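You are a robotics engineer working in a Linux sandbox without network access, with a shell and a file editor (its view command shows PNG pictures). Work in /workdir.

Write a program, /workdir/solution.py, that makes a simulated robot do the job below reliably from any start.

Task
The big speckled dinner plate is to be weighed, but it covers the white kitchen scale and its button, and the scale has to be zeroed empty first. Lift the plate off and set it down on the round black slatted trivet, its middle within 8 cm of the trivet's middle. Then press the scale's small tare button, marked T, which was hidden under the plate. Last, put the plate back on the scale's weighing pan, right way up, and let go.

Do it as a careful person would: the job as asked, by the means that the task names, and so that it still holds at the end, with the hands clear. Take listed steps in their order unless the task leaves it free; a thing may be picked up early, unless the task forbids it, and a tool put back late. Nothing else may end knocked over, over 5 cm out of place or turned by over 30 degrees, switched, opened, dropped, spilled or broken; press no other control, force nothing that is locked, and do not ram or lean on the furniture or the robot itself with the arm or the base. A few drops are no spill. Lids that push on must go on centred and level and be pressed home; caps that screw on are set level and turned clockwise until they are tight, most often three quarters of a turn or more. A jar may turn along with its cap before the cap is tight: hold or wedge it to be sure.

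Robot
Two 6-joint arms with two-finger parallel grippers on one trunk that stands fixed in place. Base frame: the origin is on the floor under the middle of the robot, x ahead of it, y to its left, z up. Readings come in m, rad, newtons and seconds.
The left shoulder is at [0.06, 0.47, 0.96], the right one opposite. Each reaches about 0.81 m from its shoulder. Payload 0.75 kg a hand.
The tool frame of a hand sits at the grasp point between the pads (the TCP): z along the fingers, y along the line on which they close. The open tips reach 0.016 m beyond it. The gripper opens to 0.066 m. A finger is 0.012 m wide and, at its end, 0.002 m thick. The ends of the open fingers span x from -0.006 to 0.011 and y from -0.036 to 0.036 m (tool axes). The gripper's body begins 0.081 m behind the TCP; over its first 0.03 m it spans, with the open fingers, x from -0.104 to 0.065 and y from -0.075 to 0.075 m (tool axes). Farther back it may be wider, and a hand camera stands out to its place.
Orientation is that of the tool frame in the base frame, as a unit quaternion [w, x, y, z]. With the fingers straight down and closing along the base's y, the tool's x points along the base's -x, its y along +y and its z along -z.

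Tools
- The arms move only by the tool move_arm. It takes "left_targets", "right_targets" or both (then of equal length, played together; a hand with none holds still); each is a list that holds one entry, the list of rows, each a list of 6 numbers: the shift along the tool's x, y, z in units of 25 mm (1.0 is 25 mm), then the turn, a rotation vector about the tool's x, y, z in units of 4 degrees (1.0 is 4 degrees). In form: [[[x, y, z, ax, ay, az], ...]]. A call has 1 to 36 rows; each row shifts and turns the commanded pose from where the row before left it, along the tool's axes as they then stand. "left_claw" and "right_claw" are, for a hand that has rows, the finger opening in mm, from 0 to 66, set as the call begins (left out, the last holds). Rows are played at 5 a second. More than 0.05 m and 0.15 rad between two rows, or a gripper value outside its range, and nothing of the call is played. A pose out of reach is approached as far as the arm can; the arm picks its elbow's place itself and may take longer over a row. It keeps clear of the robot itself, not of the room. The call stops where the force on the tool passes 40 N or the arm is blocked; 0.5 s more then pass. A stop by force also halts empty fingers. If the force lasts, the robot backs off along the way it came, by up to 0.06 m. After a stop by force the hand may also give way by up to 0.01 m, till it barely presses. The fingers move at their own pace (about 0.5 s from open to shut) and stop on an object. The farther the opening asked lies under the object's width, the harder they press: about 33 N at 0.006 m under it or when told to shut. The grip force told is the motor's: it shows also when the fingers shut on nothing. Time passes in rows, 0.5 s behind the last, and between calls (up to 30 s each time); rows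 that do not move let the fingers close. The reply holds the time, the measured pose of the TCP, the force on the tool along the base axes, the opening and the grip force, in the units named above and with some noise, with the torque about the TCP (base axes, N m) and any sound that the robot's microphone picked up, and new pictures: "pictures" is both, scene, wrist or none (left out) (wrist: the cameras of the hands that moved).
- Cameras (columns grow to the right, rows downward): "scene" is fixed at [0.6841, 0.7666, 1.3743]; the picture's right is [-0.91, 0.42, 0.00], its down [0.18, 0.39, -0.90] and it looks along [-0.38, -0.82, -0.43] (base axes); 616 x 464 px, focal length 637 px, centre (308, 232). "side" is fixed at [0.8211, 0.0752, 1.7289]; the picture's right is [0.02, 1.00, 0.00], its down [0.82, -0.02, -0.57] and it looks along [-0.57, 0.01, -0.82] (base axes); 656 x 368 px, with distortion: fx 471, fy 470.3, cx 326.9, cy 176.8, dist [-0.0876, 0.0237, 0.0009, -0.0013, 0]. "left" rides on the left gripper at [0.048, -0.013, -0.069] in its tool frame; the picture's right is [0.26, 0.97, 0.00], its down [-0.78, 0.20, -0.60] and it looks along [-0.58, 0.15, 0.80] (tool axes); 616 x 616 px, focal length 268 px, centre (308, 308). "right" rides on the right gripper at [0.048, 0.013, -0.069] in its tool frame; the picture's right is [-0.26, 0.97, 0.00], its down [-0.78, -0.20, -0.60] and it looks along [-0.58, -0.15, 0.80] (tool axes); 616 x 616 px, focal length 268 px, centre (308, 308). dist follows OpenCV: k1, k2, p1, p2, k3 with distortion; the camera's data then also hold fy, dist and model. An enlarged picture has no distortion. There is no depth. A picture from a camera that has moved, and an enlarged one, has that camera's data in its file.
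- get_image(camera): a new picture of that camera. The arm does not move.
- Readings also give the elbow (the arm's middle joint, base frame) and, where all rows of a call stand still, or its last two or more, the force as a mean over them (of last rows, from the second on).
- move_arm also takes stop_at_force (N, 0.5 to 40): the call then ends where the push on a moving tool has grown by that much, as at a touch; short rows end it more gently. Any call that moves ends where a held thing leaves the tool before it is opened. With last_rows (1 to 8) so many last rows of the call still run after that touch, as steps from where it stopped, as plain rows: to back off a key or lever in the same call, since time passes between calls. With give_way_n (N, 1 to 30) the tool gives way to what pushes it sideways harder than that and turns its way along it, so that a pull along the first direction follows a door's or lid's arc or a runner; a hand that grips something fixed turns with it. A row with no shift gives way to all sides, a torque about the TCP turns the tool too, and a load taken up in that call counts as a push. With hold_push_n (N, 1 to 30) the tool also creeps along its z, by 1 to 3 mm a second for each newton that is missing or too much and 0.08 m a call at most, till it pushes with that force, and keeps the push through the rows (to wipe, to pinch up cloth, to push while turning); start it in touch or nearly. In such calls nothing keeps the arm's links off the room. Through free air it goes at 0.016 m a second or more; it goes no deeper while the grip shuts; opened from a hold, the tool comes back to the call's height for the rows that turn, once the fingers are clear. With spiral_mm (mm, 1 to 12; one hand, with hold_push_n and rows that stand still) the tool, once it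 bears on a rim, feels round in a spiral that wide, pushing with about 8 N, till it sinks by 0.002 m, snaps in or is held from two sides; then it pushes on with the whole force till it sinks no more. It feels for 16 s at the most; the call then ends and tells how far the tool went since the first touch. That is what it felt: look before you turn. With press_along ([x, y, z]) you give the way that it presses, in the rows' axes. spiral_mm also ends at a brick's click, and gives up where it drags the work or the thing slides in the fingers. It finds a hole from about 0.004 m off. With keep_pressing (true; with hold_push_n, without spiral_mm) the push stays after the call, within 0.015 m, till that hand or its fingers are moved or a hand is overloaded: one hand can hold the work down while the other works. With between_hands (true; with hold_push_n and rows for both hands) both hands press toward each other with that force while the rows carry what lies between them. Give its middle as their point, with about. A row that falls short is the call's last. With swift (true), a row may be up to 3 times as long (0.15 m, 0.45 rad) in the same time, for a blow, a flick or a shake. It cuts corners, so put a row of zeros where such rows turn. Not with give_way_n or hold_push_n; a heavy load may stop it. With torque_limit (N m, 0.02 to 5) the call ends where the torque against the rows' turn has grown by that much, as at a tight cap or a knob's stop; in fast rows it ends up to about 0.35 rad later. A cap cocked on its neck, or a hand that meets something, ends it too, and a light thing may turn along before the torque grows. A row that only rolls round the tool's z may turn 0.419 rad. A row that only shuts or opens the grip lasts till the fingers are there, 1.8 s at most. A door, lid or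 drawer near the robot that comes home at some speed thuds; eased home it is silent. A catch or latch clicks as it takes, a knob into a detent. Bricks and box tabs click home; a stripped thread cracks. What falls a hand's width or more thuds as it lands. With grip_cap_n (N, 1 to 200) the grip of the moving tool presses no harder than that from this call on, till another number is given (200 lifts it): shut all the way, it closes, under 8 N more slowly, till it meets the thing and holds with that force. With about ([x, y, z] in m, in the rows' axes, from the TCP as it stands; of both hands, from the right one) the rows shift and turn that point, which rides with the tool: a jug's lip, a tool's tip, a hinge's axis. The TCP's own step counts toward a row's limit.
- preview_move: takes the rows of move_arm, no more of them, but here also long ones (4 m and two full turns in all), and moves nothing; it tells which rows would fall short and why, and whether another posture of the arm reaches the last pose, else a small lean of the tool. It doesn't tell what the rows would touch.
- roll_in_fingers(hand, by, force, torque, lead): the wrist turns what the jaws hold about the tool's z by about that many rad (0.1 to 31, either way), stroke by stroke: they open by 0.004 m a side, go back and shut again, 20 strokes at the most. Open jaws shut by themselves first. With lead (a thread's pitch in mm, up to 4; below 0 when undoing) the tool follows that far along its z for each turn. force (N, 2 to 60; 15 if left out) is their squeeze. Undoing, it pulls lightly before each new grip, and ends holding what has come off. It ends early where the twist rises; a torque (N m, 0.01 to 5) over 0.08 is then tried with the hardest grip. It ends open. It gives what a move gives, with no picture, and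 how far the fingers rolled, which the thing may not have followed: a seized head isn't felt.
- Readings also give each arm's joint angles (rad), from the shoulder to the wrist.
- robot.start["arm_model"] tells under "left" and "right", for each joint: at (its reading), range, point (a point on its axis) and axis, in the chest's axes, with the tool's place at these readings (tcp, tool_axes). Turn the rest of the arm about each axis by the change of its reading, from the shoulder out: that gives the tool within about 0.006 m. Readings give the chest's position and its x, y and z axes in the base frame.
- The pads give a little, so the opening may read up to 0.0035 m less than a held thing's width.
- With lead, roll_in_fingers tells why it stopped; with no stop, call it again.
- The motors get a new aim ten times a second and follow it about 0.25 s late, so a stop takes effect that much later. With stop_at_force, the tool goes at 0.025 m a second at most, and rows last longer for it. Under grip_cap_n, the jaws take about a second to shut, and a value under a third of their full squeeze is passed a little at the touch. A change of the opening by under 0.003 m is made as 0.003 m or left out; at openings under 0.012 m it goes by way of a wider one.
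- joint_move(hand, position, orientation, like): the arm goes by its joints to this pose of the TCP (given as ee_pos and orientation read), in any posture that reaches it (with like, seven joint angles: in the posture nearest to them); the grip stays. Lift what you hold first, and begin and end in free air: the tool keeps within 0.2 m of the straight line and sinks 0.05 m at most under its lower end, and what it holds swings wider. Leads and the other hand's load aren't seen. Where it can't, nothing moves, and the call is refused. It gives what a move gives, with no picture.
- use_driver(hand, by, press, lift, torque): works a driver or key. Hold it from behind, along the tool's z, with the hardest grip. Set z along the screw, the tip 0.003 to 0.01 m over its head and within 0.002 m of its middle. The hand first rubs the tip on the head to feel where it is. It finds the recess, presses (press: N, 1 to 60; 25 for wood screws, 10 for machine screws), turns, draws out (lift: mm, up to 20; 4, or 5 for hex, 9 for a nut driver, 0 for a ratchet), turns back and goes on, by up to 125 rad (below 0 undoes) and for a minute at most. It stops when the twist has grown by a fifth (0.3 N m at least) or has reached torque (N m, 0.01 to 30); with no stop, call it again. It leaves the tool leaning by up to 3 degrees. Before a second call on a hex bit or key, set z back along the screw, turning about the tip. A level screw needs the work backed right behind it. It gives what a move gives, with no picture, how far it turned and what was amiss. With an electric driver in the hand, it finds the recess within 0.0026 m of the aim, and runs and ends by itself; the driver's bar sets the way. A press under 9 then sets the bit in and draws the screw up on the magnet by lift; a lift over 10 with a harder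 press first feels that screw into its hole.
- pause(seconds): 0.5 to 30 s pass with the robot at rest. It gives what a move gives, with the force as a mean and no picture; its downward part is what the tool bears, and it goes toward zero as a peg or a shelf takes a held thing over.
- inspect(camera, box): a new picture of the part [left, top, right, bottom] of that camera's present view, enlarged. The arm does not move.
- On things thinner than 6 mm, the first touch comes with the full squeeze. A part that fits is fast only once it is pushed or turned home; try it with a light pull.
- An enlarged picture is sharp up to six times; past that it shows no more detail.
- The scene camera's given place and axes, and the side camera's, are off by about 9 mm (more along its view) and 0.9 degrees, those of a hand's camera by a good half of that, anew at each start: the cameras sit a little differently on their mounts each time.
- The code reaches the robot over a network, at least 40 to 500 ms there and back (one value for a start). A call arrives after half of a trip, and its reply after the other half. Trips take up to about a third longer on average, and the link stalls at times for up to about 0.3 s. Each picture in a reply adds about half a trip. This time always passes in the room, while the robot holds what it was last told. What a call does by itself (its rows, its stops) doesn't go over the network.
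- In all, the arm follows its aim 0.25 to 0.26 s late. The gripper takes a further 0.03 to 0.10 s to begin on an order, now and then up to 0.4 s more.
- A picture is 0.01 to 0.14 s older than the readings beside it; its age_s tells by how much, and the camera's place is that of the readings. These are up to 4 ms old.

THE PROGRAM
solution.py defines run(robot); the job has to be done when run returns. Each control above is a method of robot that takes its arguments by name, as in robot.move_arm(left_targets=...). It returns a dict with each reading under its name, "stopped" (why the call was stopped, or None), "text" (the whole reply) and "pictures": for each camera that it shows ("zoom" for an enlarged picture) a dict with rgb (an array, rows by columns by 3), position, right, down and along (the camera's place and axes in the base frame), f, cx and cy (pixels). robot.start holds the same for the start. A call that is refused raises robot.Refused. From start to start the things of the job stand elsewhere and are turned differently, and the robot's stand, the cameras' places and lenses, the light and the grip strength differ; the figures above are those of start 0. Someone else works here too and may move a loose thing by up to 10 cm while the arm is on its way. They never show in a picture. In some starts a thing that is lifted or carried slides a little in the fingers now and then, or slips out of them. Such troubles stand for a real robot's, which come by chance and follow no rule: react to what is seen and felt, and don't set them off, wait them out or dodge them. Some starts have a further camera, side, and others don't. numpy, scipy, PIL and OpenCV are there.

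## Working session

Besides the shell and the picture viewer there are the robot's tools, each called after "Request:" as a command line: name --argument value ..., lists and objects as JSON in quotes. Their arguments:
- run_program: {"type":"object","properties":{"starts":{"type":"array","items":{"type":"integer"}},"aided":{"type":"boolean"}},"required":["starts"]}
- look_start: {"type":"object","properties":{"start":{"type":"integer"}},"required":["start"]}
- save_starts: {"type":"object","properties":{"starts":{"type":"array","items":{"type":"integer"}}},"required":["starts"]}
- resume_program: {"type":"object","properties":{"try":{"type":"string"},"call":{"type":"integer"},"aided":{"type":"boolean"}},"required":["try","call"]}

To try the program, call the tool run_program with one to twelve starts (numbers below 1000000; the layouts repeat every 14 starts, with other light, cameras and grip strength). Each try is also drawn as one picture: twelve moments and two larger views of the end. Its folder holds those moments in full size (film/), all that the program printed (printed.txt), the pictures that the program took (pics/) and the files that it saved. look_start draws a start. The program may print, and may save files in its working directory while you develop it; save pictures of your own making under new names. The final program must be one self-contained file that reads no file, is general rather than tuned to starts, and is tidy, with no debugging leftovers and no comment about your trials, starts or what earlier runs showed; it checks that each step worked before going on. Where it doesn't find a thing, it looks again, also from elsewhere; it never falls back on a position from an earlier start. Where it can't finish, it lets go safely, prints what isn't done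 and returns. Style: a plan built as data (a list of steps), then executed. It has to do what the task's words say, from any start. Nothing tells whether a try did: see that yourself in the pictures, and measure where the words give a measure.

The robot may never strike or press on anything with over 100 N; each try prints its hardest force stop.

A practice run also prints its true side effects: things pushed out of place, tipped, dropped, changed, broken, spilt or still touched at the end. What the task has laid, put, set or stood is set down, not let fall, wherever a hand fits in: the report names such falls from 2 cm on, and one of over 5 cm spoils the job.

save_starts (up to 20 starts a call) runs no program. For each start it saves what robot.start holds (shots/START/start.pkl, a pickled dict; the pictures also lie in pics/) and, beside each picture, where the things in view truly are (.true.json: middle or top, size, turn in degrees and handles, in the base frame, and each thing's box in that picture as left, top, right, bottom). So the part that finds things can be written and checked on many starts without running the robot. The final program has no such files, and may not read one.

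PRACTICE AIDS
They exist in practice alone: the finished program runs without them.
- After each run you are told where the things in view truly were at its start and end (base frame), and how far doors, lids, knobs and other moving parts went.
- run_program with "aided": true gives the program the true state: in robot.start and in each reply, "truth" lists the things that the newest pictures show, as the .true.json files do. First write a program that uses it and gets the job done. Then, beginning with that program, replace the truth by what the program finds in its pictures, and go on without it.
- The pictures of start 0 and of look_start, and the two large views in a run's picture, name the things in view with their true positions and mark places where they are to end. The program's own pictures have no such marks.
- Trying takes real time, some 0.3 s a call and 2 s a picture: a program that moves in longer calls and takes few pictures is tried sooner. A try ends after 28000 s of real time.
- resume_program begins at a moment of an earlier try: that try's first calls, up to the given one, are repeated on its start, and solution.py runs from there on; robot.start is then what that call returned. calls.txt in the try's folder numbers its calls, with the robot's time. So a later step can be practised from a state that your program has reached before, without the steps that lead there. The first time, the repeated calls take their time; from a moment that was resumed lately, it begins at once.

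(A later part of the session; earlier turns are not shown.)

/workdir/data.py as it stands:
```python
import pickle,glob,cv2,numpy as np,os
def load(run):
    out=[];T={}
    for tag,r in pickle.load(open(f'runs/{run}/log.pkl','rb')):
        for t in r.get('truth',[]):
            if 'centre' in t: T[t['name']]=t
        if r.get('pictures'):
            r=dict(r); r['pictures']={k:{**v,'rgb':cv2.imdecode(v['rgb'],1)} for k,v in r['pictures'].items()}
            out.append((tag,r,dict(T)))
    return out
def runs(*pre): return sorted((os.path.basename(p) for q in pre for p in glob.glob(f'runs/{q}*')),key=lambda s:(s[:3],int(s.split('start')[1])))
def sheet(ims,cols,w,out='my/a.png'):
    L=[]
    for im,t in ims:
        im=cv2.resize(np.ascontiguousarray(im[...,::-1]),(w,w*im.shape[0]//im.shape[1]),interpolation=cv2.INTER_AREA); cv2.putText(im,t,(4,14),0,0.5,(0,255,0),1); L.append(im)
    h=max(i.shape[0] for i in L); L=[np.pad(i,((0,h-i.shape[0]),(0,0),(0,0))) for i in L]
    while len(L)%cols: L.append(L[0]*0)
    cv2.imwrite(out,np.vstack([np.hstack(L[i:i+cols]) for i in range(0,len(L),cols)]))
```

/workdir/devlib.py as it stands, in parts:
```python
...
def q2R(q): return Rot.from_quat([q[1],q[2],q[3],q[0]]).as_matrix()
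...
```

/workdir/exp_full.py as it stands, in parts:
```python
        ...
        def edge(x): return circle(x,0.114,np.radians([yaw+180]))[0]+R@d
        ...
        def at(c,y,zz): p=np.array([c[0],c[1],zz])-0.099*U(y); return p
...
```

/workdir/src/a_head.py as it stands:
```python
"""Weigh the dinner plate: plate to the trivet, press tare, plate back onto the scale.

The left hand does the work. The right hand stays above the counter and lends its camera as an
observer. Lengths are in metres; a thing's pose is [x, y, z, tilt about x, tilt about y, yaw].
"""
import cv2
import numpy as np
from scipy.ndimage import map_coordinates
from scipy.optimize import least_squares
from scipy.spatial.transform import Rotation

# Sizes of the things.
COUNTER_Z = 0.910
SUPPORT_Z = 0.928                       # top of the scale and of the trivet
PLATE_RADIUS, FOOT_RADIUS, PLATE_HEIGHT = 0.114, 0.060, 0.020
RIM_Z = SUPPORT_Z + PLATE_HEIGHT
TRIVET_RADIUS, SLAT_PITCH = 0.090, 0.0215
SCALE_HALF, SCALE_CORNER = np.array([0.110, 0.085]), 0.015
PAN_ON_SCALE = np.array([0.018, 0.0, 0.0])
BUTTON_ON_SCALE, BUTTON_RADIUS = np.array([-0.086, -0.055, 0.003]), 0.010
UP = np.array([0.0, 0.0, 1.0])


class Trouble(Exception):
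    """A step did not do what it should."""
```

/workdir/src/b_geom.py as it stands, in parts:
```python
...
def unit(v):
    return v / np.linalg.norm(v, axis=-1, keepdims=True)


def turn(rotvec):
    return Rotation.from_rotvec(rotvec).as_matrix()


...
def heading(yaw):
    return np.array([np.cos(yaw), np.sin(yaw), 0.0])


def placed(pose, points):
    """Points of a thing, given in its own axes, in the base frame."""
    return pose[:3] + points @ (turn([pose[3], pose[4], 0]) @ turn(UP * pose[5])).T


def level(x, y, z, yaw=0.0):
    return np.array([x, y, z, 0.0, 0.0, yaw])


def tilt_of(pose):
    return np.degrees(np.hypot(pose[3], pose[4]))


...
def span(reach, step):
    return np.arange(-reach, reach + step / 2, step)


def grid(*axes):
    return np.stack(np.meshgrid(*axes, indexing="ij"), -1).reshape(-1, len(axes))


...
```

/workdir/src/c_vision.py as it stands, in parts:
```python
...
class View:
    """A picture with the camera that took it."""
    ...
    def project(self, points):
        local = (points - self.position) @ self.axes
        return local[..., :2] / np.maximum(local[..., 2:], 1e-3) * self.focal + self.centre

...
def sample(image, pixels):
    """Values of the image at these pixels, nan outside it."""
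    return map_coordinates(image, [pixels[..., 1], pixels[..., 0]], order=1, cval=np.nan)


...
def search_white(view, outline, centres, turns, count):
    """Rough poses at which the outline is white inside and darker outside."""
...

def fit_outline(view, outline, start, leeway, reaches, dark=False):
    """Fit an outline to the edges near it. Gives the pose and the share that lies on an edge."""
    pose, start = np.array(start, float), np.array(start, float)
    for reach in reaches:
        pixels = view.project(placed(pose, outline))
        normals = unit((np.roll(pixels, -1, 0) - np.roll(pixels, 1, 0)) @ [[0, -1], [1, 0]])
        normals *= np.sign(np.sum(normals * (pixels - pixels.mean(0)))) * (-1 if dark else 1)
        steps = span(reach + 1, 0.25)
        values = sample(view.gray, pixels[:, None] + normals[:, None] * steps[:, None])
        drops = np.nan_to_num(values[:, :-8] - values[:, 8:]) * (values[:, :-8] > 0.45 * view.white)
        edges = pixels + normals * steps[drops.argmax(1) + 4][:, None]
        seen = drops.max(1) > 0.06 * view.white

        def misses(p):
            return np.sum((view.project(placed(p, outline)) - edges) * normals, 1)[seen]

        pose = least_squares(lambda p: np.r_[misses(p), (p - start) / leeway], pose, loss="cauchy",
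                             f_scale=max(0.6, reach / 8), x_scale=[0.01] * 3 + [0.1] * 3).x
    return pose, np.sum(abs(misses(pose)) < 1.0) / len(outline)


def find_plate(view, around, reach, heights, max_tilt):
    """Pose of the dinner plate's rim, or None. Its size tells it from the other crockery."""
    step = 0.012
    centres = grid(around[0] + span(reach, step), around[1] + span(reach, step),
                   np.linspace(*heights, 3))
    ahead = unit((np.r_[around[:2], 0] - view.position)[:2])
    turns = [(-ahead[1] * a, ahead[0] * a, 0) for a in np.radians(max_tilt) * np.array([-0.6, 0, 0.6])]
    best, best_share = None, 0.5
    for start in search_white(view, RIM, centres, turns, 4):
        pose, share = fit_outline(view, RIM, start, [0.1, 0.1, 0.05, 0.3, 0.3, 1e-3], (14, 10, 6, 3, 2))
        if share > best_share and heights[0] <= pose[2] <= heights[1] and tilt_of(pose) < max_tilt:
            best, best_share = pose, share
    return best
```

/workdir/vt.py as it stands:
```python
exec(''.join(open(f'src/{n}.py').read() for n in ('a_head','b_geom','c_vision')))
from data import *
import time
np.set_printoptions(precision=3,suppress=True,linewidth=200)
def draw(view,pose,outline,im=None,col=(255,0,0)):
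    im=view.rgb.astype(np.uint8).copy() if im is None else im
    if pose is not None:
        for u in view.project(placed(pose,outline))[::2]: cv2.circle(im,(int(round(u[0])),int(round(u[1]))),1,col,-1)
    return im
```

View /workdir/my/a.png

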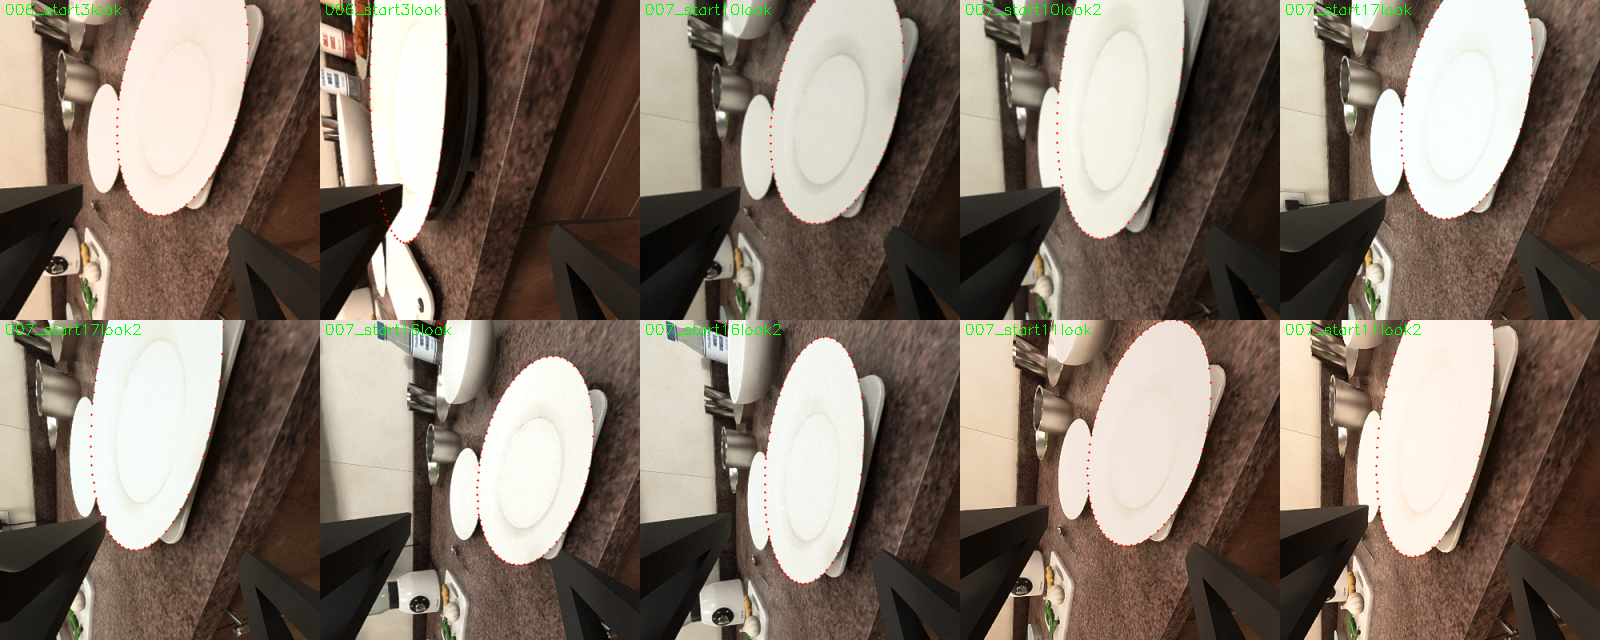

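```bash
cd /workdir && python - <<'EOF'
s=open('src/c_vision.py').read()
a=s.index('def fit_outline'); 
s=s[:a]+'''def fit_outline(view, outline, start, leeway, reaches, dark=False):
    """Fit an outline to the edges near it. Gives the pose and the share that lies on an edge.

    The thing is lighter than what is around it, or darker if dark is set. The leeway says how
    far each part of the pose may differ from the start; the reaches are in pixels.
    """
    pose, stiffness = np.array(start, float), np.diag(np.array(leeway) ** -2.0)
    for reach in reaches:
        pixels = view.project(placed(pose, outline))
        normals = unit((np.roll(pixels, -1, 0) - np.roll(pixels, 1, 0)) @ [[0, -1], [1, 0]])
        normals *= np.sign(np.sum(normals * (pixels - pixels.mean(0)))) * (-1 if dark else 1)
        steps = span(reach + 1, 0.25)
        values = sample(view.gray, pixels[:, None] + normals[:, None] * steps[:, None])
        drops = np.nan_to_num(values[:, :-8] - values[:, 8:]) * (values[:, :-8] > 0.45 * view.white)
        strong = drops > np.maximum(0.05 * view.white, 0.35 * drops.max(1, keepdims=True))
        peaks = strong[:, 1:-1] & (drops[:, 1:-1] >= np.maximum(drops[:, :-2], drops[:, 2:]))
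        seen = peaks.any(1)
        edges = pixels + normals * steps[peaks.argmax(1) + 5][:, None]

        def misses(p):
            return np.sum((view.project(placed(p, outline)) - edges) * normals, 1)[seen]

        for tolerance in np.geomspace(reach / 2, max(0.6, reach / 8), 6):
            miss = misses(pose)
            slopes = np.array([(misses(pose + d) - miss) / 1e-5 for d in 1e-5 * np.eye(6)])
            weighted = slopes / (1 + (miss / tolerance) ** 2) ** 2
            pose -= np.linalg.solve(weighted @ slopes.T + stiffness,
                                    weighted @ miss + stiffness @ (pose - start))
    return pose, np.sum(abs(misses(pose)) < 1.0) / len(outline)


def find_discs(view, around, reach, heights, max_tilt):
    """Poses at which a white disc of the dinner plate's size fits the picture, best first."""
    centres = grid(around[0] + span(reach, 0.012), around[1] + span(reach, 0.012),
                   np.linspace(*heights, 3))
    ahead = unit((np.r_[around[:2], 0] - view.position)[:2])
    turns = [(-ahead[1] * a, ahead[0] * a, 0) for a in np.radians(max_tilt) * np.array([-0.5, 0, 0.5])]
    fits = [fit_outline(view, RIM, start, [0.05, 0.05, 0.03, 0.15, 0.15, 1e-3], (14, 10, 6, 3, 2))
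            for start in search_white(view, RIM, centres, turns, 5)]
    return [pose for pose, share in sorted(fits, key=lambda fit: -fit[1])
            if share > 0.5 and heights[0] <= pose[2] <= heights[1] and tilt_of(pose) < max_tilt
            and gap(pose, around) < 1.5 * reach]
'''
open('src/c_vision.py','w').write(s)
s=open('src/a_head.py').read().replace('from scipy.optimize import least_squares\n','')
open('src/a_head.py','w').write(s)
EOF
cat > t_plate.py <<'EOF'
from vt import *
from devlib import q2R
ims=[]
for run in runs('005','006','007'):
    out=''
    for tag,r,T in load(run):
        v=View(list(r['pictures'].values())[0]); c=np.array(T['dinner plate']['centre'])
        if tag=='obs_start':
            P=find_discs(v,[0.45,0.05],0.36,(RIM_Z-0.045,RIM_Z+0.045),10)
            H=[round(1000*(v.position[2]-(v.position-p[:3])@turn([p[3],p[4],0])[:,2]-RIM_Z)) for p in P]
            out+=f' obs {[int(gap(p,c)*1000) for p in P]} {H}'
        elif tag in('look','look2','pre','in'):
            z=q2R(r['left_orientation'])[:,2]; yaw=np.arctan2(z[1],z[0])
            if tag[:4]=='look':
                P=find_discs(v,c,0.1,(RIM_Z-0.05,RIM_Z+0.05),12)
                if not P: out+=' NONE'; continue
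                p=P[0]; sh=fit_outline(v,RIM,p,[0.1, 0.1, 0.05, 0.3, 0.3, 1e-3],(2,))[1]
            else:
                p,sh=fit_outline(v,RIM,p,[.003,.003,.003,.003,.003,1e-3],(16,10,5,2))
                if tag=='pre': ims.append((draw(v,p,RIM)[:400,100:500],run+tag))
            E=placed(p,-PLATE_RADIUS*heading(yaw))
            if tag=='look': E0=E; out+=f' | look {sh:.2f}'
            else: out+=f' {tag} {((E-E0)*1000).round()} {sh:.2f}'
    print(run,out)
sheet(ims,5,320)
EOF
python t_plate.py
```

```text
005_start1  obs [8, 7, 7] [3, 2, 2] | look 0.86 pre [3. 2. 1.] 0.38 in [4. 2. 2.] 0.33 | look 0.98 pre [2. 1. 1.] 0.56 in [5. 0. 1.] 0.53
006_start0  obs [35, 35, 35, 77] [4, 3, 4, 6] | look 0.88 pre [ 2.  2. -0.] 0.41 in [2. 3. 0.] 0.36 | look 1.00 pre [ 2.  1. -1.] 0.61 in [2. 1. 0.] 0.51
006_start2  obs [33, 33, 33] [-10, -10, -10] | look 0.88 pre [ 1. -1.  2.] 0.03 in [2. 1. 7.] 0.03
006_start3  obs [319, 318, 5, 5] [-64, -62, 7, 8] | look 0.66 pre [0. 0. 5.] 0.12 in [ 1.  0. -1.] 0.10 NONE pre [ 1.  3. -6.] 0.02 in [ 0.  6. -7.] 0.08
006_start4  obs [16, 16, 15, 287] [1, 1, 1, -4] | look 0.87 pre [-0.  1.  0.] 0.39 in [-0. -0.  0.] 0.28 | look 1.00 pre [ 1.  2. -0.] 0.56 in [ 1.  1. -1.] 0.42
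006_start5  obs [7, 7, 7, 7] [-1, -1, -1, -2] | look 0.88 pre [3. 3. 5.] 0.35 in [4. 2. 9.] 0.23 | look 0.79 pre [-0. -0.  2.] 0.01 in [-0.  0.  4.] 0.03
006_start6  obs [8, 8, 9] [3, 5, 3] | look 0.87 pre [-1. -3.  1.] 0.37 in [-0. -5.  0.] 0.33 | look 1.00 pre [ 1. -1.  1.] 0.53 in [ 1. -2.  1.] 0.41
007_start7  obs [5, 5, 5] [4, 4, 3] | look 0.88 look2 [ 2. -0.  2.] 0.80
007_start8  obs [3, 3, 3] [0, -1, -1] | look 0.88 look2 [7. 1. 3.] 0.84
007_start9  obs [18, 18, 64, 35] [-5, -3, -89, 38] | look 0.87 look2 [6. 4. 2.] 0.76
007_start10  obs [13, 14, 13] [-1, -1, -1] | look 0.70 look2 [-3. -2. -1.] 0.57
007_start11  obs [7, 7, 46] [2, 3, -54] | look 0.85 look2 [-3. -4. -2.] 0.62
007_start12  obs [8, 8] [-1, -1] | look 0.82 look2 [-2. -4. -2.] 0.62
007_start13  obs [15, 15] [-2, -2] | look 0.88 look2 [4. 1. 4.] 0.82
007_start14  obs [33, 33, 33] [8, 8, 8] | look 0.87 look2 [ 0.  0. -1.] 0.65
007_start15  obs [14, 14] [-1, -1] | look 0.88 look2 [2. 0. 1.] 0.72
007_start16  obs [28, 28, 27] [-12, -12, -13] | look 0.89 look2 [7. 8. 2.] 0.84
007_start17  obs [7, 7] [1, 1] | look 0.71 look2 [-7. -5. -4.] 0.53
007_start18  obs [20, 20, 271, 270] [-1, -1, 4, 7] | look 0.88 look2 [ 0.  1. -0.] 0.65
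```

View /workdir/my/a.png

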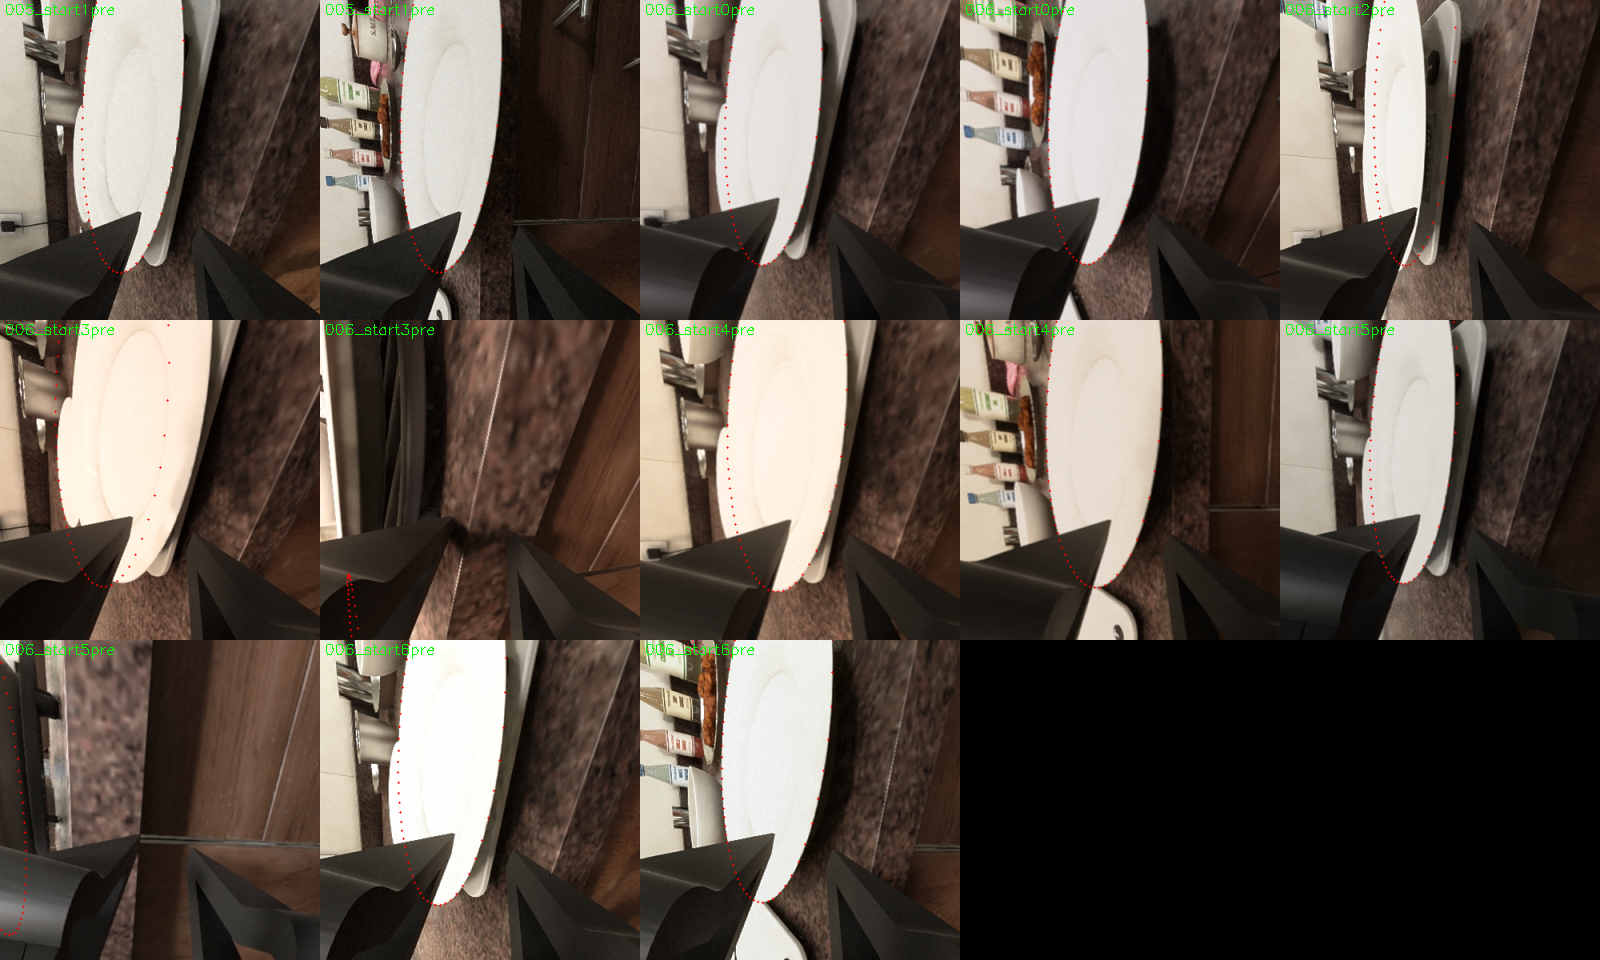

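```bash
cd /workdir && cat >> src/c_vision.py <<'EOF'


def refit_rim(view, pose, ahead):
    """The rim as seen from close by, where it is expected within about 2 cm; or None."""
    starts = [pose + np.r_[along * ahead + up * UP, 0, 0, 0]
              for along in (-0.01, 0, 0.01) for up in span(0.018, 0.006)]
    fits = [fit_outline(view, RIM, start, [0.004] * 3 + [0.004, 0.004, 1e-3], (12, 6, 3, 2))
            for start in starts]
    pose, share = max(fits, key=lambda fit: fit[1])
    return pose if share > 0.22 else None
EOF
cat > t3.py <<'EOF'
from vt import *
from devlib import q2R
ims=[];maps=[]
for run in runs('005','006'):
    out=''
    for tag,r,T in load(run):
        v=View(list(r['pictures'].values())[0]); c=np.array(T['dinner plate']['centre'])
        if tag in('look','pre','in'):
            z=q2R(r['left_orientation'])[:,2]; yaw=np.arctan2(z[1],z[0])
            if tag[:4]=='look':
                P=find_discs(v,c,0.1,(RIM_Z-0.05,RIM_Z+0.05),12)
                if not P: out+=' NONE'; continue
                p=P[0]
            else:
                q=refit_rim(v,p,heading(yaw))
                if q is None: out+=' none'; continue
                p=q
                ims.append((draw(v,p,RIM)[:400,100:500],run+tag))
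            sh=fit_outline(v,RIM,p,[1e-4]*6,(2,))[1]
            E=placed(p,-PLATE_RADIUS*heading(yaw))
            if tag=='look': E0=E; out+=f' | look {sh:.2f}'
            else: out+=f' {tag} {((E-E0)*1000).round()} {sh:.2f}'
    print(run,out)
sheet(ims,7,220)
for run in runs('005','006'):
    for tag,r,T in load(run):
        if tag[:3]!='obs': continue
        v=View(list(r['pictures'].values())[0]); c=np.array(T['dinner plate']['centre'])
        if tag=='obs_start':
            p=find_discs(v,c,0.1,(RIM_Z-0.045,RIM_Z+0.045),10)[0]
            C=turn([-p[3],-p[4],0]); cc=v.position+C@(p[:3]-v.position); shift=np.r_[c[:2],RIM_Z]-cc; print(run)
        v.axes=C@v.axes; v.position=v.position+shift
        P=find_discs(v,c,0.06,(RIM_Z-0.03,RIM_Z+0.07),25)
        if P: print('   ',tag,c,T['dinner plate']['tilt'],((P[0][:3]-c-[0,0,0.009])*1000).round(),np.degrees(P[0][3:5]).round(1),fit_outline(v,RIM,P[0],[1e-4]*6,(2,))[1].round(2))
        else: print('   ',tag,c,'none')
EOF
python t3.py | awk '/^0/ || /obs_(lift|over|placed|touch)/'
```

```text
005_start1  | look 0.86 pre [3. 2. 1.] 0.38 in [5. 1. 1.] 0.33 | look 0.98 pre [3. 1. 0.] 0.57 in [5. 1. 1.] 0.53
006_start0  | look 0.88 pre [ 1.  2. -0.] 0.41 in [2. 3. 1.] 0.35 | look 1.00 pre [ 2.  1. -1.] 0.61 in [2. 1. 0.] 0.51
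006_start2  | look 0.88 pre [ 3.  7. 12.] 0.27 in [14. 14.  8.] 0.68
006_start3  | look 0.66 pre [-4. -4. -9.] 0.27 in [  6.  -1. -14.] 0.27 NONE none none
006_start4  | look 0.88 pre [-1.  1.  0.] 0.39 in [-0. -0.  0.] 0.28 | look 1.00 pre [ 1.  2. -0.] 0.57 in [ 1.  1. -0.] 0.42
006_start5  | look 0.88 pre [6. 5. 4.] 0.46 in [8. 4. 6.] 0.37 | look 0.79 none none
006_start6  | look 0.87 pre [-0. -2.  1.] 0.38 in [-0. -5.  0.] 0.34 | look 1.00 pre [ 1. -1.  1.] 0.54 in [ 1. -2.  1.] 0.41
005_start1
    obs_lift [0.447 0.207 0.963] 9 [ 2.  0. -2.] [0.2 9.6] 0.93
    obs_over [ 0.384 -0.047  0.966] 9 [2. 1. 0.] [-0.4  9.1] 0.82
    obs_touch [ 0.385 -0.05   0.947] 7 [ 2.  1. -0.] [-1.1  7. ] 0.82
    obs_placed [ 0.348 -0.039  0.939] 0 [-0.  1.  1.] [-0.1 -0.5] 0.68
    obs_lift [ 0.346 -0.035  0.95 ] 10 [ 1. -0.  1.] [4.1 8.2] 0.65
    obs_over [0.485 0.21  0.967] 9 [ 1.  1. -1.] [0.1 9.5] 0.76
    obs_touch [0.487 0.206 0.947] 8 [ 1. -1. -2.] [-0.7  7.8] 0.79
    obs_placed [0.485 0.207 0.939] 0 [-0.  1. -3.] [0.3 0.4] 0.78
006_start0
    obs_lift [0.447 0.256 0.964] 9 [ 2. -0. -0.] [1.7 8.6] 0.77
    obs_over [ 0.431 -0.069  0.963] 9 [25.  0.  1.] [1.8 8.3] 0.95
    obs_touch [ 0.435 -0.072  0.945] 6 [24.  1.  2.] [0.8 5.8] 0.95
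    obs_placed [ 0.432 -0.071  0.939] 0 [24.  1.  1.] [-0.  -0.3] 1.0
    obs_lift [ 0.431 -0.07   0.952] 10 [25. -0.  1.] [3.3 8.9] 0.95
    obs_over [0.483 0.247 0.986] 10 [ 3.  2. -0.] [-0.1  9.8] 0.72
    obs_touch [0.486 0.242 0.949] 10 [ 3.  3. -1.] [-0.5  9.5] 0.82
    obs_placed [0.484 0.244 0.939] 0 [ 1.  2. -1.] [-0.   0.1] 0.79
006_start2
    obs_lift [0.449 0.255 0.939] 0 [-0. -1.  1.] [-0.2 -0. ] 0.98
    obs_over [0.449 0.255 0.939] 0 [-0. -1.  0.] [-0.2 -0. ] 0.98
    obs_touch [0.449 0.255 0.939] 0 [-0. -1.  0.] [-0.2 -0.1] 0.98
    obs_placed [0.449 0.255 0.939] 0 [-1. -1.  0.] [-0.3 -0.1] 0.99
006_start3
    obs_lift [0.511 0.161 0.957] none
    obs_over [ 0.486 -0.086  0.96 ] 20 [-2.  2.  1.] [ 0.6 20.2] 0.97
    obs_touch [ 0.494 -0.087  0.949] 10 [-4.  3.  1.] [-1.7  9.3] 0.97
    obs_placed [ 0.491 -0.086  0.939] 0 [-6.  2.  1.] [ 0.  -0.2] 1.0
    obs_lift [ 0.491 -0.086  0.939] 0 [-6.  2.  1.] [ 0.1 -0.2] 1.0
    obs_over [ 0.491 -0.086  0.939] 0 [-6.  2.  1.] [ 0.1 -0.2] 1.0
    obs_touch [ 0.491 -0.086  0.939] 0 [-5.  1.  1.] [ 0.1 -0.2] 1.0
    obs_placed [ 0.491 -0.086  0.939] 0 [-6.  2.  1.] [ 0.1 -0.2] 1.0
006_start4
    obs_lift [0.395 0.258 0.959] 14 [ 3. -1. -1.] [ 3.1 14. ] 0.86
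    obs_over [0.346 0.043 0.959] 14 [16. -3.  0.] [ 6.2 12.8] 0.57
    obs_touch [0.348 0.036 0.947] 8 [16. -2.  1.] [3.2 7.1] 0.62
    obs_placed [0.347 0.038 0.939] 0 [14. -2.  1.] [-0.4 -0.1] 0.64
    obs_lift [0.344 0.041 0.957] 14 [17. -3.  0.] [ 8.5 11.1] 0.53
    obs_over [0.431 0.257 0.963] none
    obs_touch [0.436 0.252 0.949] 9 [ 3.  2. -1.] [1.8 9.3] 0.82
    obs_placed [0.433 0.253 0.939] 0 [ 1.  3. -2.] [0.3 0.1] 0.78
006_start5
    obs_lift [0.395 0.208 0.966] 8 [ 1.  0. -0.] [2.8 7.7] 0.92
    obs_over [0.375 0.014 0.969] 8 [-1.  1.  0.] [2.1 7.1] 0.69
    obs_touch [0.376 0.01  0.946] 6 [-2.  1.  1.] [1.1 6.2] 0.79
    obs_placed [0.375 0.011 0.939] 0 [-3.  1.  1.] [-0.3 -0.1] 0.82
    obs_lift [0.378 0.01  0.949] 10 [-2.  1.  1.] [2.9 9.3] 0.72
    obs_over [0.375 0.011 0.939] 0 [-4.  1.  1.] [-0.4 -0.1] 0.82
    obs_touch [0.375 0.011 0.939] 0 [-4.  1.  0.] [-0.4 -0.1] 0.82
    obs_placed [0.375 0.011 0.939] 0 [-3.  1.  1.] [-0.3 -0.1] 0.82
006_start6
    obs_lift [0.395 0.057 0.954] 14 [ 3. -0. -1.] [ 3.7 14. ] 0.85
    obs_over [ 0.384 -0.163  0.957] 17 [10. -0. -1.] [ 6.8 15.1] 0.68
    obs_touch [ 0.389 -0.167  0.945] none
    obs_placed [ 0.388 -0.166  0.939] 0 [ 7.  1. -0.] [ 0.2 -0.7] 0.79
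    obs_lift [ 0.387 -0.165  0.953] 13 [ 9. -1. -0.] [ 7.9 10.3] 0.72
    obs_over [0.429 0.042 0.963] 21 [ 4.  1. -1.] [ 3.7 20.6] 0.88
    obs_touch [0.438 0.035 0.949] 10 [ 1.  1. -0.] [0.8 9.5] 0.84
    obs_placed [0.436 0.037 0.939] 0 [ 0.  1. -0.] [-0.1  0.2] 0.8
```

View /workdir/my/a.png

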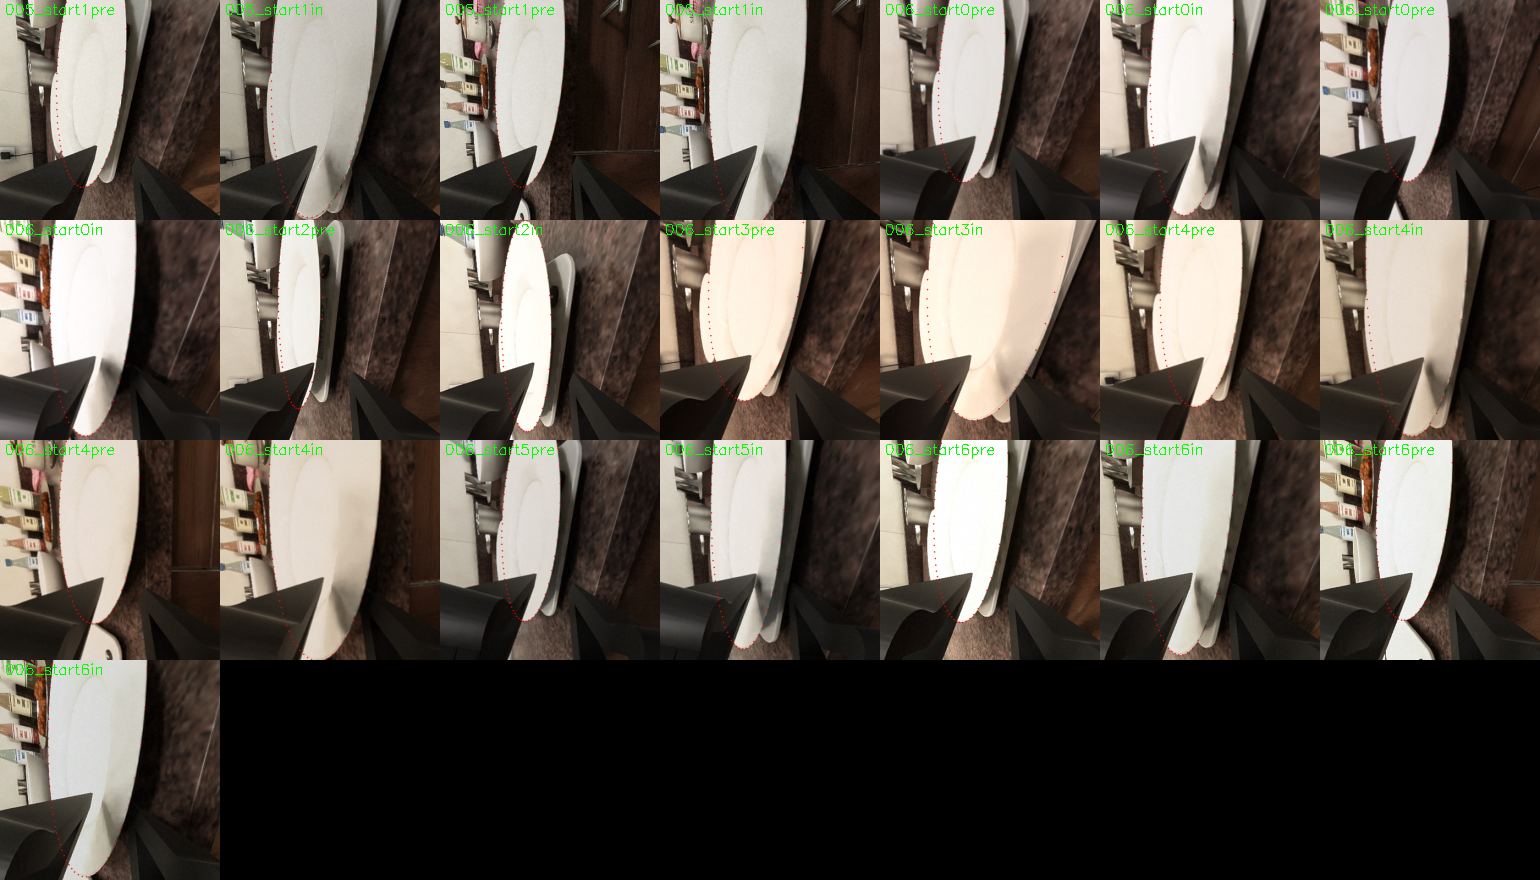

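```bash
cd /workdir && for r in 005_start1 006_start0 006_start3 006_start4 006_start5 006_start6; do echo == $r; grep -E "^(shut|lift|half|over) |miss" runs/$r/dev.txt | sed -E 's/ dp\(mm.* w=/ w=/; s/ q=.*//' | tr '\n' ';' | sed -E 's/ +/ /g; s/ t=[0-9.]+//g; s/p=\[[^]]* ([0-9.]+) ?\]/z=\1/g'; echo; done
```

```text
== 005_start1

== 006_start0
 miss [-0.0014 0. -0.0018];shut z=0.9469 w=0.0058 gf=33.0;lift z=0.9839 w=0.0027 gf=33.1;half z=0.9888 w=0.0027 gf=32.7;over z=0.985 w=0.0027 gf=33.1; miss [ 0.0001 0.0002 -0.0011];shut z=0.9504 w=0.0058 gf=32.7;lift z=0.9765 w=0.0024 gf=33.1;half z=0.9979 w=0.0024 gf=33.1;over z=1.0093 w=0.0024 gf=32.9;
== 006_start3
 miss [ 0.0001 -0.0012 0. ];shut z=0.9671 w=0.0044 gf=24.9;lift z=1.0057 w=0.002 gf=25.4;half z=1.0183 w=0.0029 gf=25.5;over z=1.0149 w=0.0023 gf=25.0; miss [-0.0784 -0.0195 -0.0306];shut z=0.915 w=0.0251 gf=25.6;lift z=0.9629 w=0.0 gf=18.0;half z=0.9771 w=0.0 gf=18.3;over z=0.9903 w=0.0 gf=17.8;
== 006_start4
 miss [-0.0024 0.0033 -0.0043];shut z=0.9506 w=0.0064 gf=28.0;lift z=0.9921 w=0.0032 gf=28.2;half z=0.9952 w=0.0034 gf=28.2;over z=0.9931 w=0.0034 gf=27.8; miss [-0.0003 -0.0006 -0.0001];shut z=0.9521 w=0.0064 gf=28.1;lift z=0.9899 w=0.0029 gf=28.1;half z=0.9993 w=0.0029 gf=28.1;over z=1.0009 w=0.0034 gf=28.6;
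== 006_start5
 miss [ 0.0003 0.0029 -0.004 ];shut z=0.943 w=0.0055 gf=33.0;lift z=0.9808 w=0.0023 gf=32.7;half z=0.9844 w=0.0023 gf=32.8;over z=0.9813 w=0.0027 gf=33.0; miss [-0.0268 -0.0036 -0.0452];shut z=0.9037 w=0.0 gf=23.5;lift z=0.9711 w=0.0 gf=0.1;half z=0.9831 w=0.0 gf=0.1;over z=0.9841 w=0.0 gf=0.1;
== 006_start6
 miss [-0.0006 0.0035 -0.0037];shut z=0.9515 w=0.0071 gf=21.8;lift z=0.9883 w=0.0036 gf=22.3;half z=0.998 w=0.0036 gf=22.0;over z=0.9961 w=0.0036 gf=21.9; miss [-0.0003 -0.0003 0.0012];shut z=0.9517 w=0.0063 gf=22.4;lift z=0.9835 w=0.0027 gf=22.8;half z=0.9987 w=0.0027 gf=21.6;over z=1.0118 w=0.0036 gf=21.9;grep: runs/005_start1/dev.txt: No such file or directory
```

```bash
cd /workdir && df -h . | tail -1 && cat >> vt.py <<'EOF'
def levelled(data):
    """yield (tag, view, truth) of observer pictures, levelled on the first"""
    for tag,r,T in data:
        if tag[:3]!='obs': continue
        v=View(list(r['pictures'].values())[0]); c=np.array(T['dinner plate']['centre'])
        if tag=='obs_start':
            p=find_discs(v,c,0.1,(RIM_Z-0.045,RIM_Z+0.045),10)[0]
            C=turn([-p[3],-p[4],0]); cc=v.position+C@(p[:3]-v.position); shift=np.r_[c[:2],RIM_Z]-cc
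        v.axes=C@v.axes; v.position=v.position+shift
        yield tag,v,T
EOF
cat > t4.py <<'EOF'
from vt import *
ims=[]
for run in runs('006','007')[:18:2]:
    tag,v,T=next(levelled(load(run))); c=T['trivet']['centre']
    G=grid(c[0]+span(0.14,0.001),c[1]+span(0.14,0.001),[SUPPORT_Z]); n=281
    rgb=np.stack([np.nan_to_num(v.at(v.rgb[...,k],G)).reshape(n,n) for k in range(3)],-1)
    b=cv2.GaussianBlur(rgb,(0,0),2)+8
    red=np.log(b[...,0]/b[...,1:].mean(-1))
    ims.append((np.hstack([np.clip(rgb*1.6,0,255),np.repeat(np.clip((red-np.median(red))*500+160,0,255)[...,None],3,-1)]).astype(np.uint8),run))
sheet(ims,3,530)
EOF
python t4.py
```

```text
/dev/vda        252G  2.0G   80G   3% /
```

View /workdir/my/a.png

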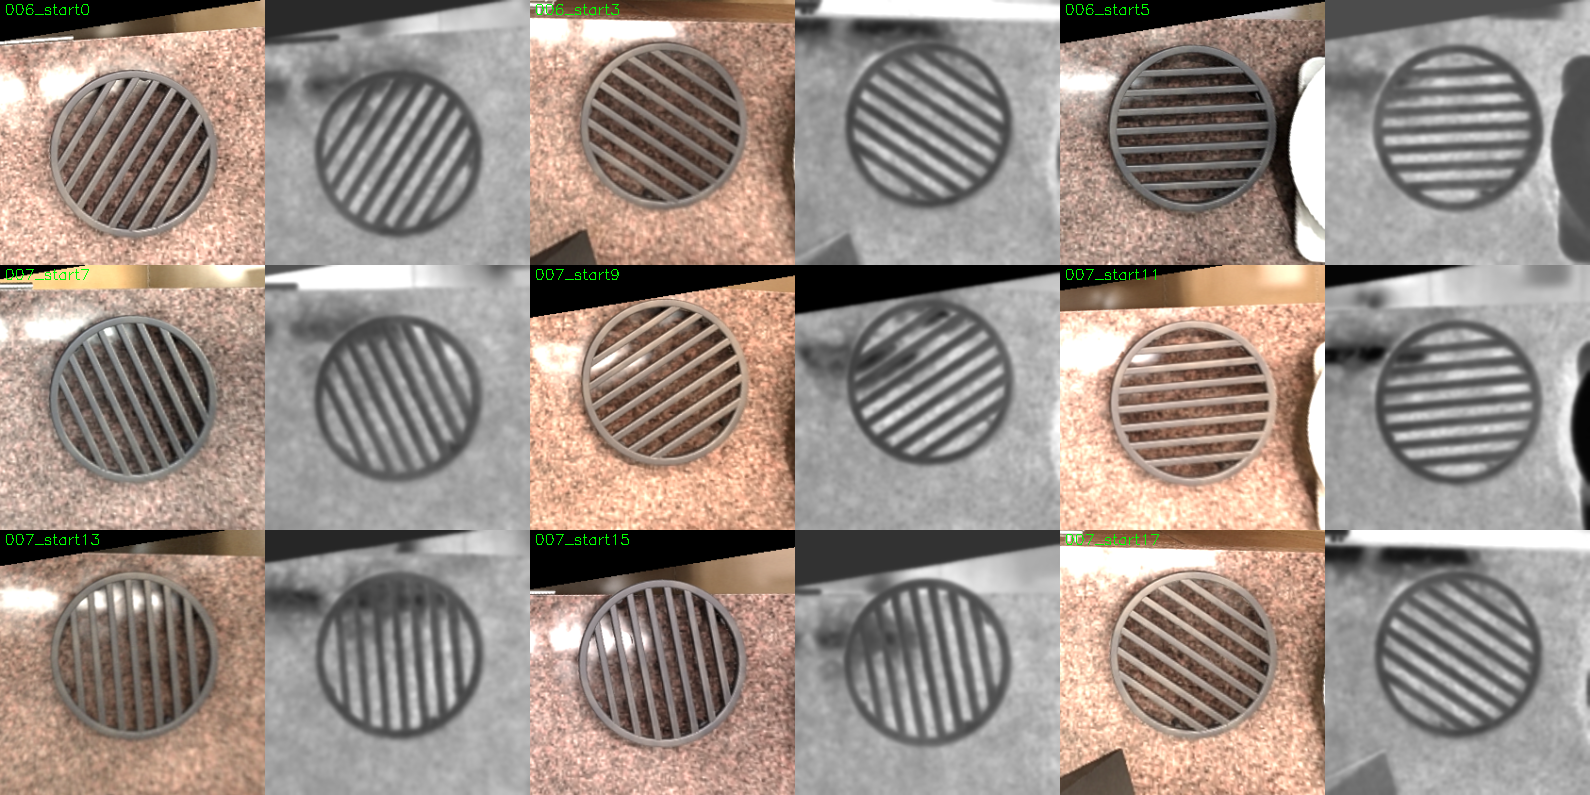

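```bash
cd /workdir && sed -i 's/TRIVET_RADIUS, SLAT_PITCH = 0.090, 0.0215/TRIVET_RADIUS, SLAT_PITCH, BAR_WIDTH = 0.088, 0.020, 0.009/' src/a_head.py && cat >> src/c_vision.py <<'EOF'


def find_trivet(view):
    """Middle of the trivet's top, or None: a colourless ring with slats on the reddish counter."""
    step = 0.0025
    xs, ys = np.arange(0.1, 0.8, step), np.arange(-0.55, 0.55, step)
    colour = cv2.GaussianBlur(view.rgb, (0, 0), 1.0) + 8
    redness = np.log(colour[..., 0] / colour[..., 1:].mean(2))
    top = np.nan_to_num(view.at(redness, grid(xs, ys, [SUPPORT_Z - 0.002]))).reshape(len(xs), -1)
    top = np.clip(cv2.GaussianBlur(top, (0, 0), 4) - top, -0.08, 0.08).astype(np.float32)
    side = span(0.1, step)
    x, y = np.meshgrid(side, side, indexing="ij")
    radius = np.hypot(x, y)
    best, best_match = None, 0.33
    for angle in np.radians(np.arange(0, 180, 5)):
        slats = (x * np.cos(angle) + y * np.sin(angle) + BAR_WIDTH / 2) % SLAT_PITCH < BAR_WIDTH
        bars = ((slats | (radius > TRIVET_RADIUS - BAR_WIDTH)) & (radius < TRIVET_RADIUS)).astype(np.float32)
        pattern = cv2.GaussianBlur(bars, (0, 0), 0.8) - cv2.GaussianBlur(bars, (0, 0), 4)
        _, match, _, (col, row) = cv2.minMaxLoc(cv2.matchTemplate(top, pattern, cv2.TM_CCOEFF_NORMED))
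        if match > best_match:
            best, best_match = level(xs[row] + 0.1, ys[col] + 0.1, SUPPORT_Z), match
    find_trivet.match = best_match
    return best


def button_contrast(view, centres):
    """How much darker than the white round it a button at each of these places would be."""
    ring = CIRCLE[::6] * BUTTON_RADIUS
    inner = view.at(view.gray, centres[:, None] + 0.8 * ring)
    outer = view.at(view.gray, centres[:, None] + 1.25 * ring)
    return np.clip(np.nan_to_num(1 - inner / outer) * (outer > 0.4 * view.white), -0.5, 0.5).mean(1) * 2


def find_button(view, around, reach):
    """Middle of the round dark tare button near this point and at its height, or None."""
    centres = around + grid(span(reach, 0.001), span(reach, 0.001), [0])
    contrast = button_contrast(view, centres)
    find_button.c = contrast.max()
    if contrast.max() < 0.6:
        return None
    return centres[contrast > contrast.max() - 0.03].mean(0)


def find_scale(view, around, reach, leeway):
    """Pose of the bare scale's top, or None. Its button tells front from back."""
    centres = grid(around[0] + span(reach, 0.012), around[1] + span(reach, 0.012), [around[2]])
    turns = [(0, 0, yaw) for yaw in np.radians(np.arange(-90, 90, 10))]
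    fits = [fit_outline(view, SCALE_OUTLINE, start, leeway, (16, 10, 6, 3, 2))
            for start in search_white(view, SCALE_OUTLINE, centres, turns, 4)]
    for pose, share in sorted(fits, key=lambda fit: -fit[1]):
        for pose in (pose, pose + [0, 0, 0, 0, 0, np.pi]):
            if share > 0.4 and find_button(view, placed(pose, BUTTON_ON_SCALE), 0.01) is not None:
                find_scale.share = share
                return pose
    return None
EOF
cat > t5.py <<'EOF'
from vt import *
ims=[]
for run in runs('005','006','007'):
    out=''
    for tag,v,T in levelled(load(run)):
        c=np.array(T['trivet']['centre']); pl=np.array(T['dinner plate']['centre'])
        if tag in('obs_start','obs_half','obs_over'):
            t=time.time(); p=find_trivet(v)
            out+=f' {tag[4:]} d{gap(c,pl):.2f} '+('none' if p is None else f'{((p[:2]-c[:2])*1000).round()} {find_trivet.match:.2f}')
        if tag=='obs_pressed' or (tag=='obs_placed' and gap(c,pl)<0.1):
            c=np.array(T['kitchen scale']['centre']); p=find_scale(v,[c[0]+0.03,c[1]-0.03,SUPPORT_Z],0.15,[.05,.05,.002,.005,.005,.3])
            out+=f'\n      scale {tag} '+('none' if p is None else f'{((p[:2]-c[:2])*1000).round()} {np.degrees(p[5]):.1f} {T["kitchen scale"]["yaw"]} {find_scale.share:.2f} {find_button.c:.2f}')+'\n'
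            if tag=='obs_placed': ims.append((draw(v,p,SCALE_OUTLINE)[20:260,300:540],run))
    print(run,out)
sheet(ims,4,380)
EOF
python t5.py | grep -v '^ *$'
```

```text
005_start1  start d0.27 [-164. -392.] 1.00 half d0.14 [-169. -389.] 1.00 over d0.01 [-194. -374.] 1.00
      scale obs_placed [-0. -1.] -0.1 -90.0 0.86 0.97
      scale obs_pressed [-1. -4.] 0.1 -90.0 0.65 0.99
 half d0.15 [-182. -382.] 1.00 over d0.28 [-179. -382.] 1.00
006_start0  start d0.33 [-186. -342.] 1.00 half d0.17 [-241. -229.] 1.00 over d0.02 [-221. -322.] 1.00
      scale obs_placed [ 0. -2.] 4.0 -90.0 0.79 0.98
      scale obs_pressed [ 0. -2.] -0.5 -95.0 0.78 0.98
 half d0.16 [-228. -317.] 1.00 over d0.33 [-133. -367.] 1.00
006_start2  start d0.28 [-166. -410.] 1.00 half d0.28 [-204. -385.] 1.00 over d0.28 [-164. -403.] 1.00
006_start3  start d0.24 [-273. -335.] 1.00 half d0.13 [-241. -353.] 1.00 over d0.01 [-236. -353.] 1.00
      scale obs_placed [-1. -1.] -1.5 -90.0 0.84 0.86
      scale obs_pressed [-1. -2.] -3.4 -92.0 0.63 0.80
 half d0.01 [-213. -365.] 1.00 over d0.01 [-233. -358.] 1.00
      scale obs_placed [-1. -1.] -3.4 -92.0 0.86 0.85
006_start4  start d0.23 [-111. -458.] 1.00 half d0.12 [ -98. -458.] 1.00 over d0.01 [-123. -446.] 1.00
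      scale obs_placed [1. 0.] 3.4 -90.0 0.78 0.89
      scale obs_pressed [1. 1.] -0.2 -94.0 0.77 0.92
 half d0.11 [ -96. -461.] 1.00 over d0.24 [-148. -436.] 1.00
006_start5  start d0.20 [-145. -452.] 1.00 half d0.11 [-185. -427.] 1.00 over d0.02 [-162. -439.] 1.00
      scale obs_placed [-1. -0.] -1.9 -91.0 0.68 0.98
      scale obs_pressed [-0. -1.] -2.9 -91.0 0.48 0.64
 half d0.02 [-142. -449.] 1.00 over d0.02 [-178. -432.] 1.00
      scale obs_placed [ 0. -0.] -1.6 -91.0 0.68 0.99
006_start6  start d0.22 [-182. -257.] 1.00 half d0.12 [-142. -275.] 1.00 over d0.01 [-130. -282.] 1.00
      scale obs_placed [0. 1.] 1.7 -90.0 0.90 0.99
      scale obs_pressed [-1.  1.] -1.2 -93.0 0.88 1.00
 half d0.10 [-195. -252.] 1.00 over d0.21 [-152. -272.] 1.00
007_start7  start d0.27 [-230. -361.] 1.00
007_start8  start d0.27 [-191. -384.] 1.00
007_start9  start d0.25 [-144. -401.] 1.00
007_start10  start d0.26 [ -70. -396.] 1.00
007_start11  start d0.22 [-196. -418.] 1.00
007_start12  start d0.42 [-257. -219.] 1.00
007_start13  start d0.32 [-194. -304.] 1.00
007_start14  start d0.33 [-178. -347.] 1.00
007_start15  start d0.27 [-159. -362.] 1.00
007_start16  start d0.28 [-206. -390.] 1.00
007_start17  start d0.24 [-248. -348.] 1.00
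007_start18  start d0.23 [ -63. -481.] 1.00
```

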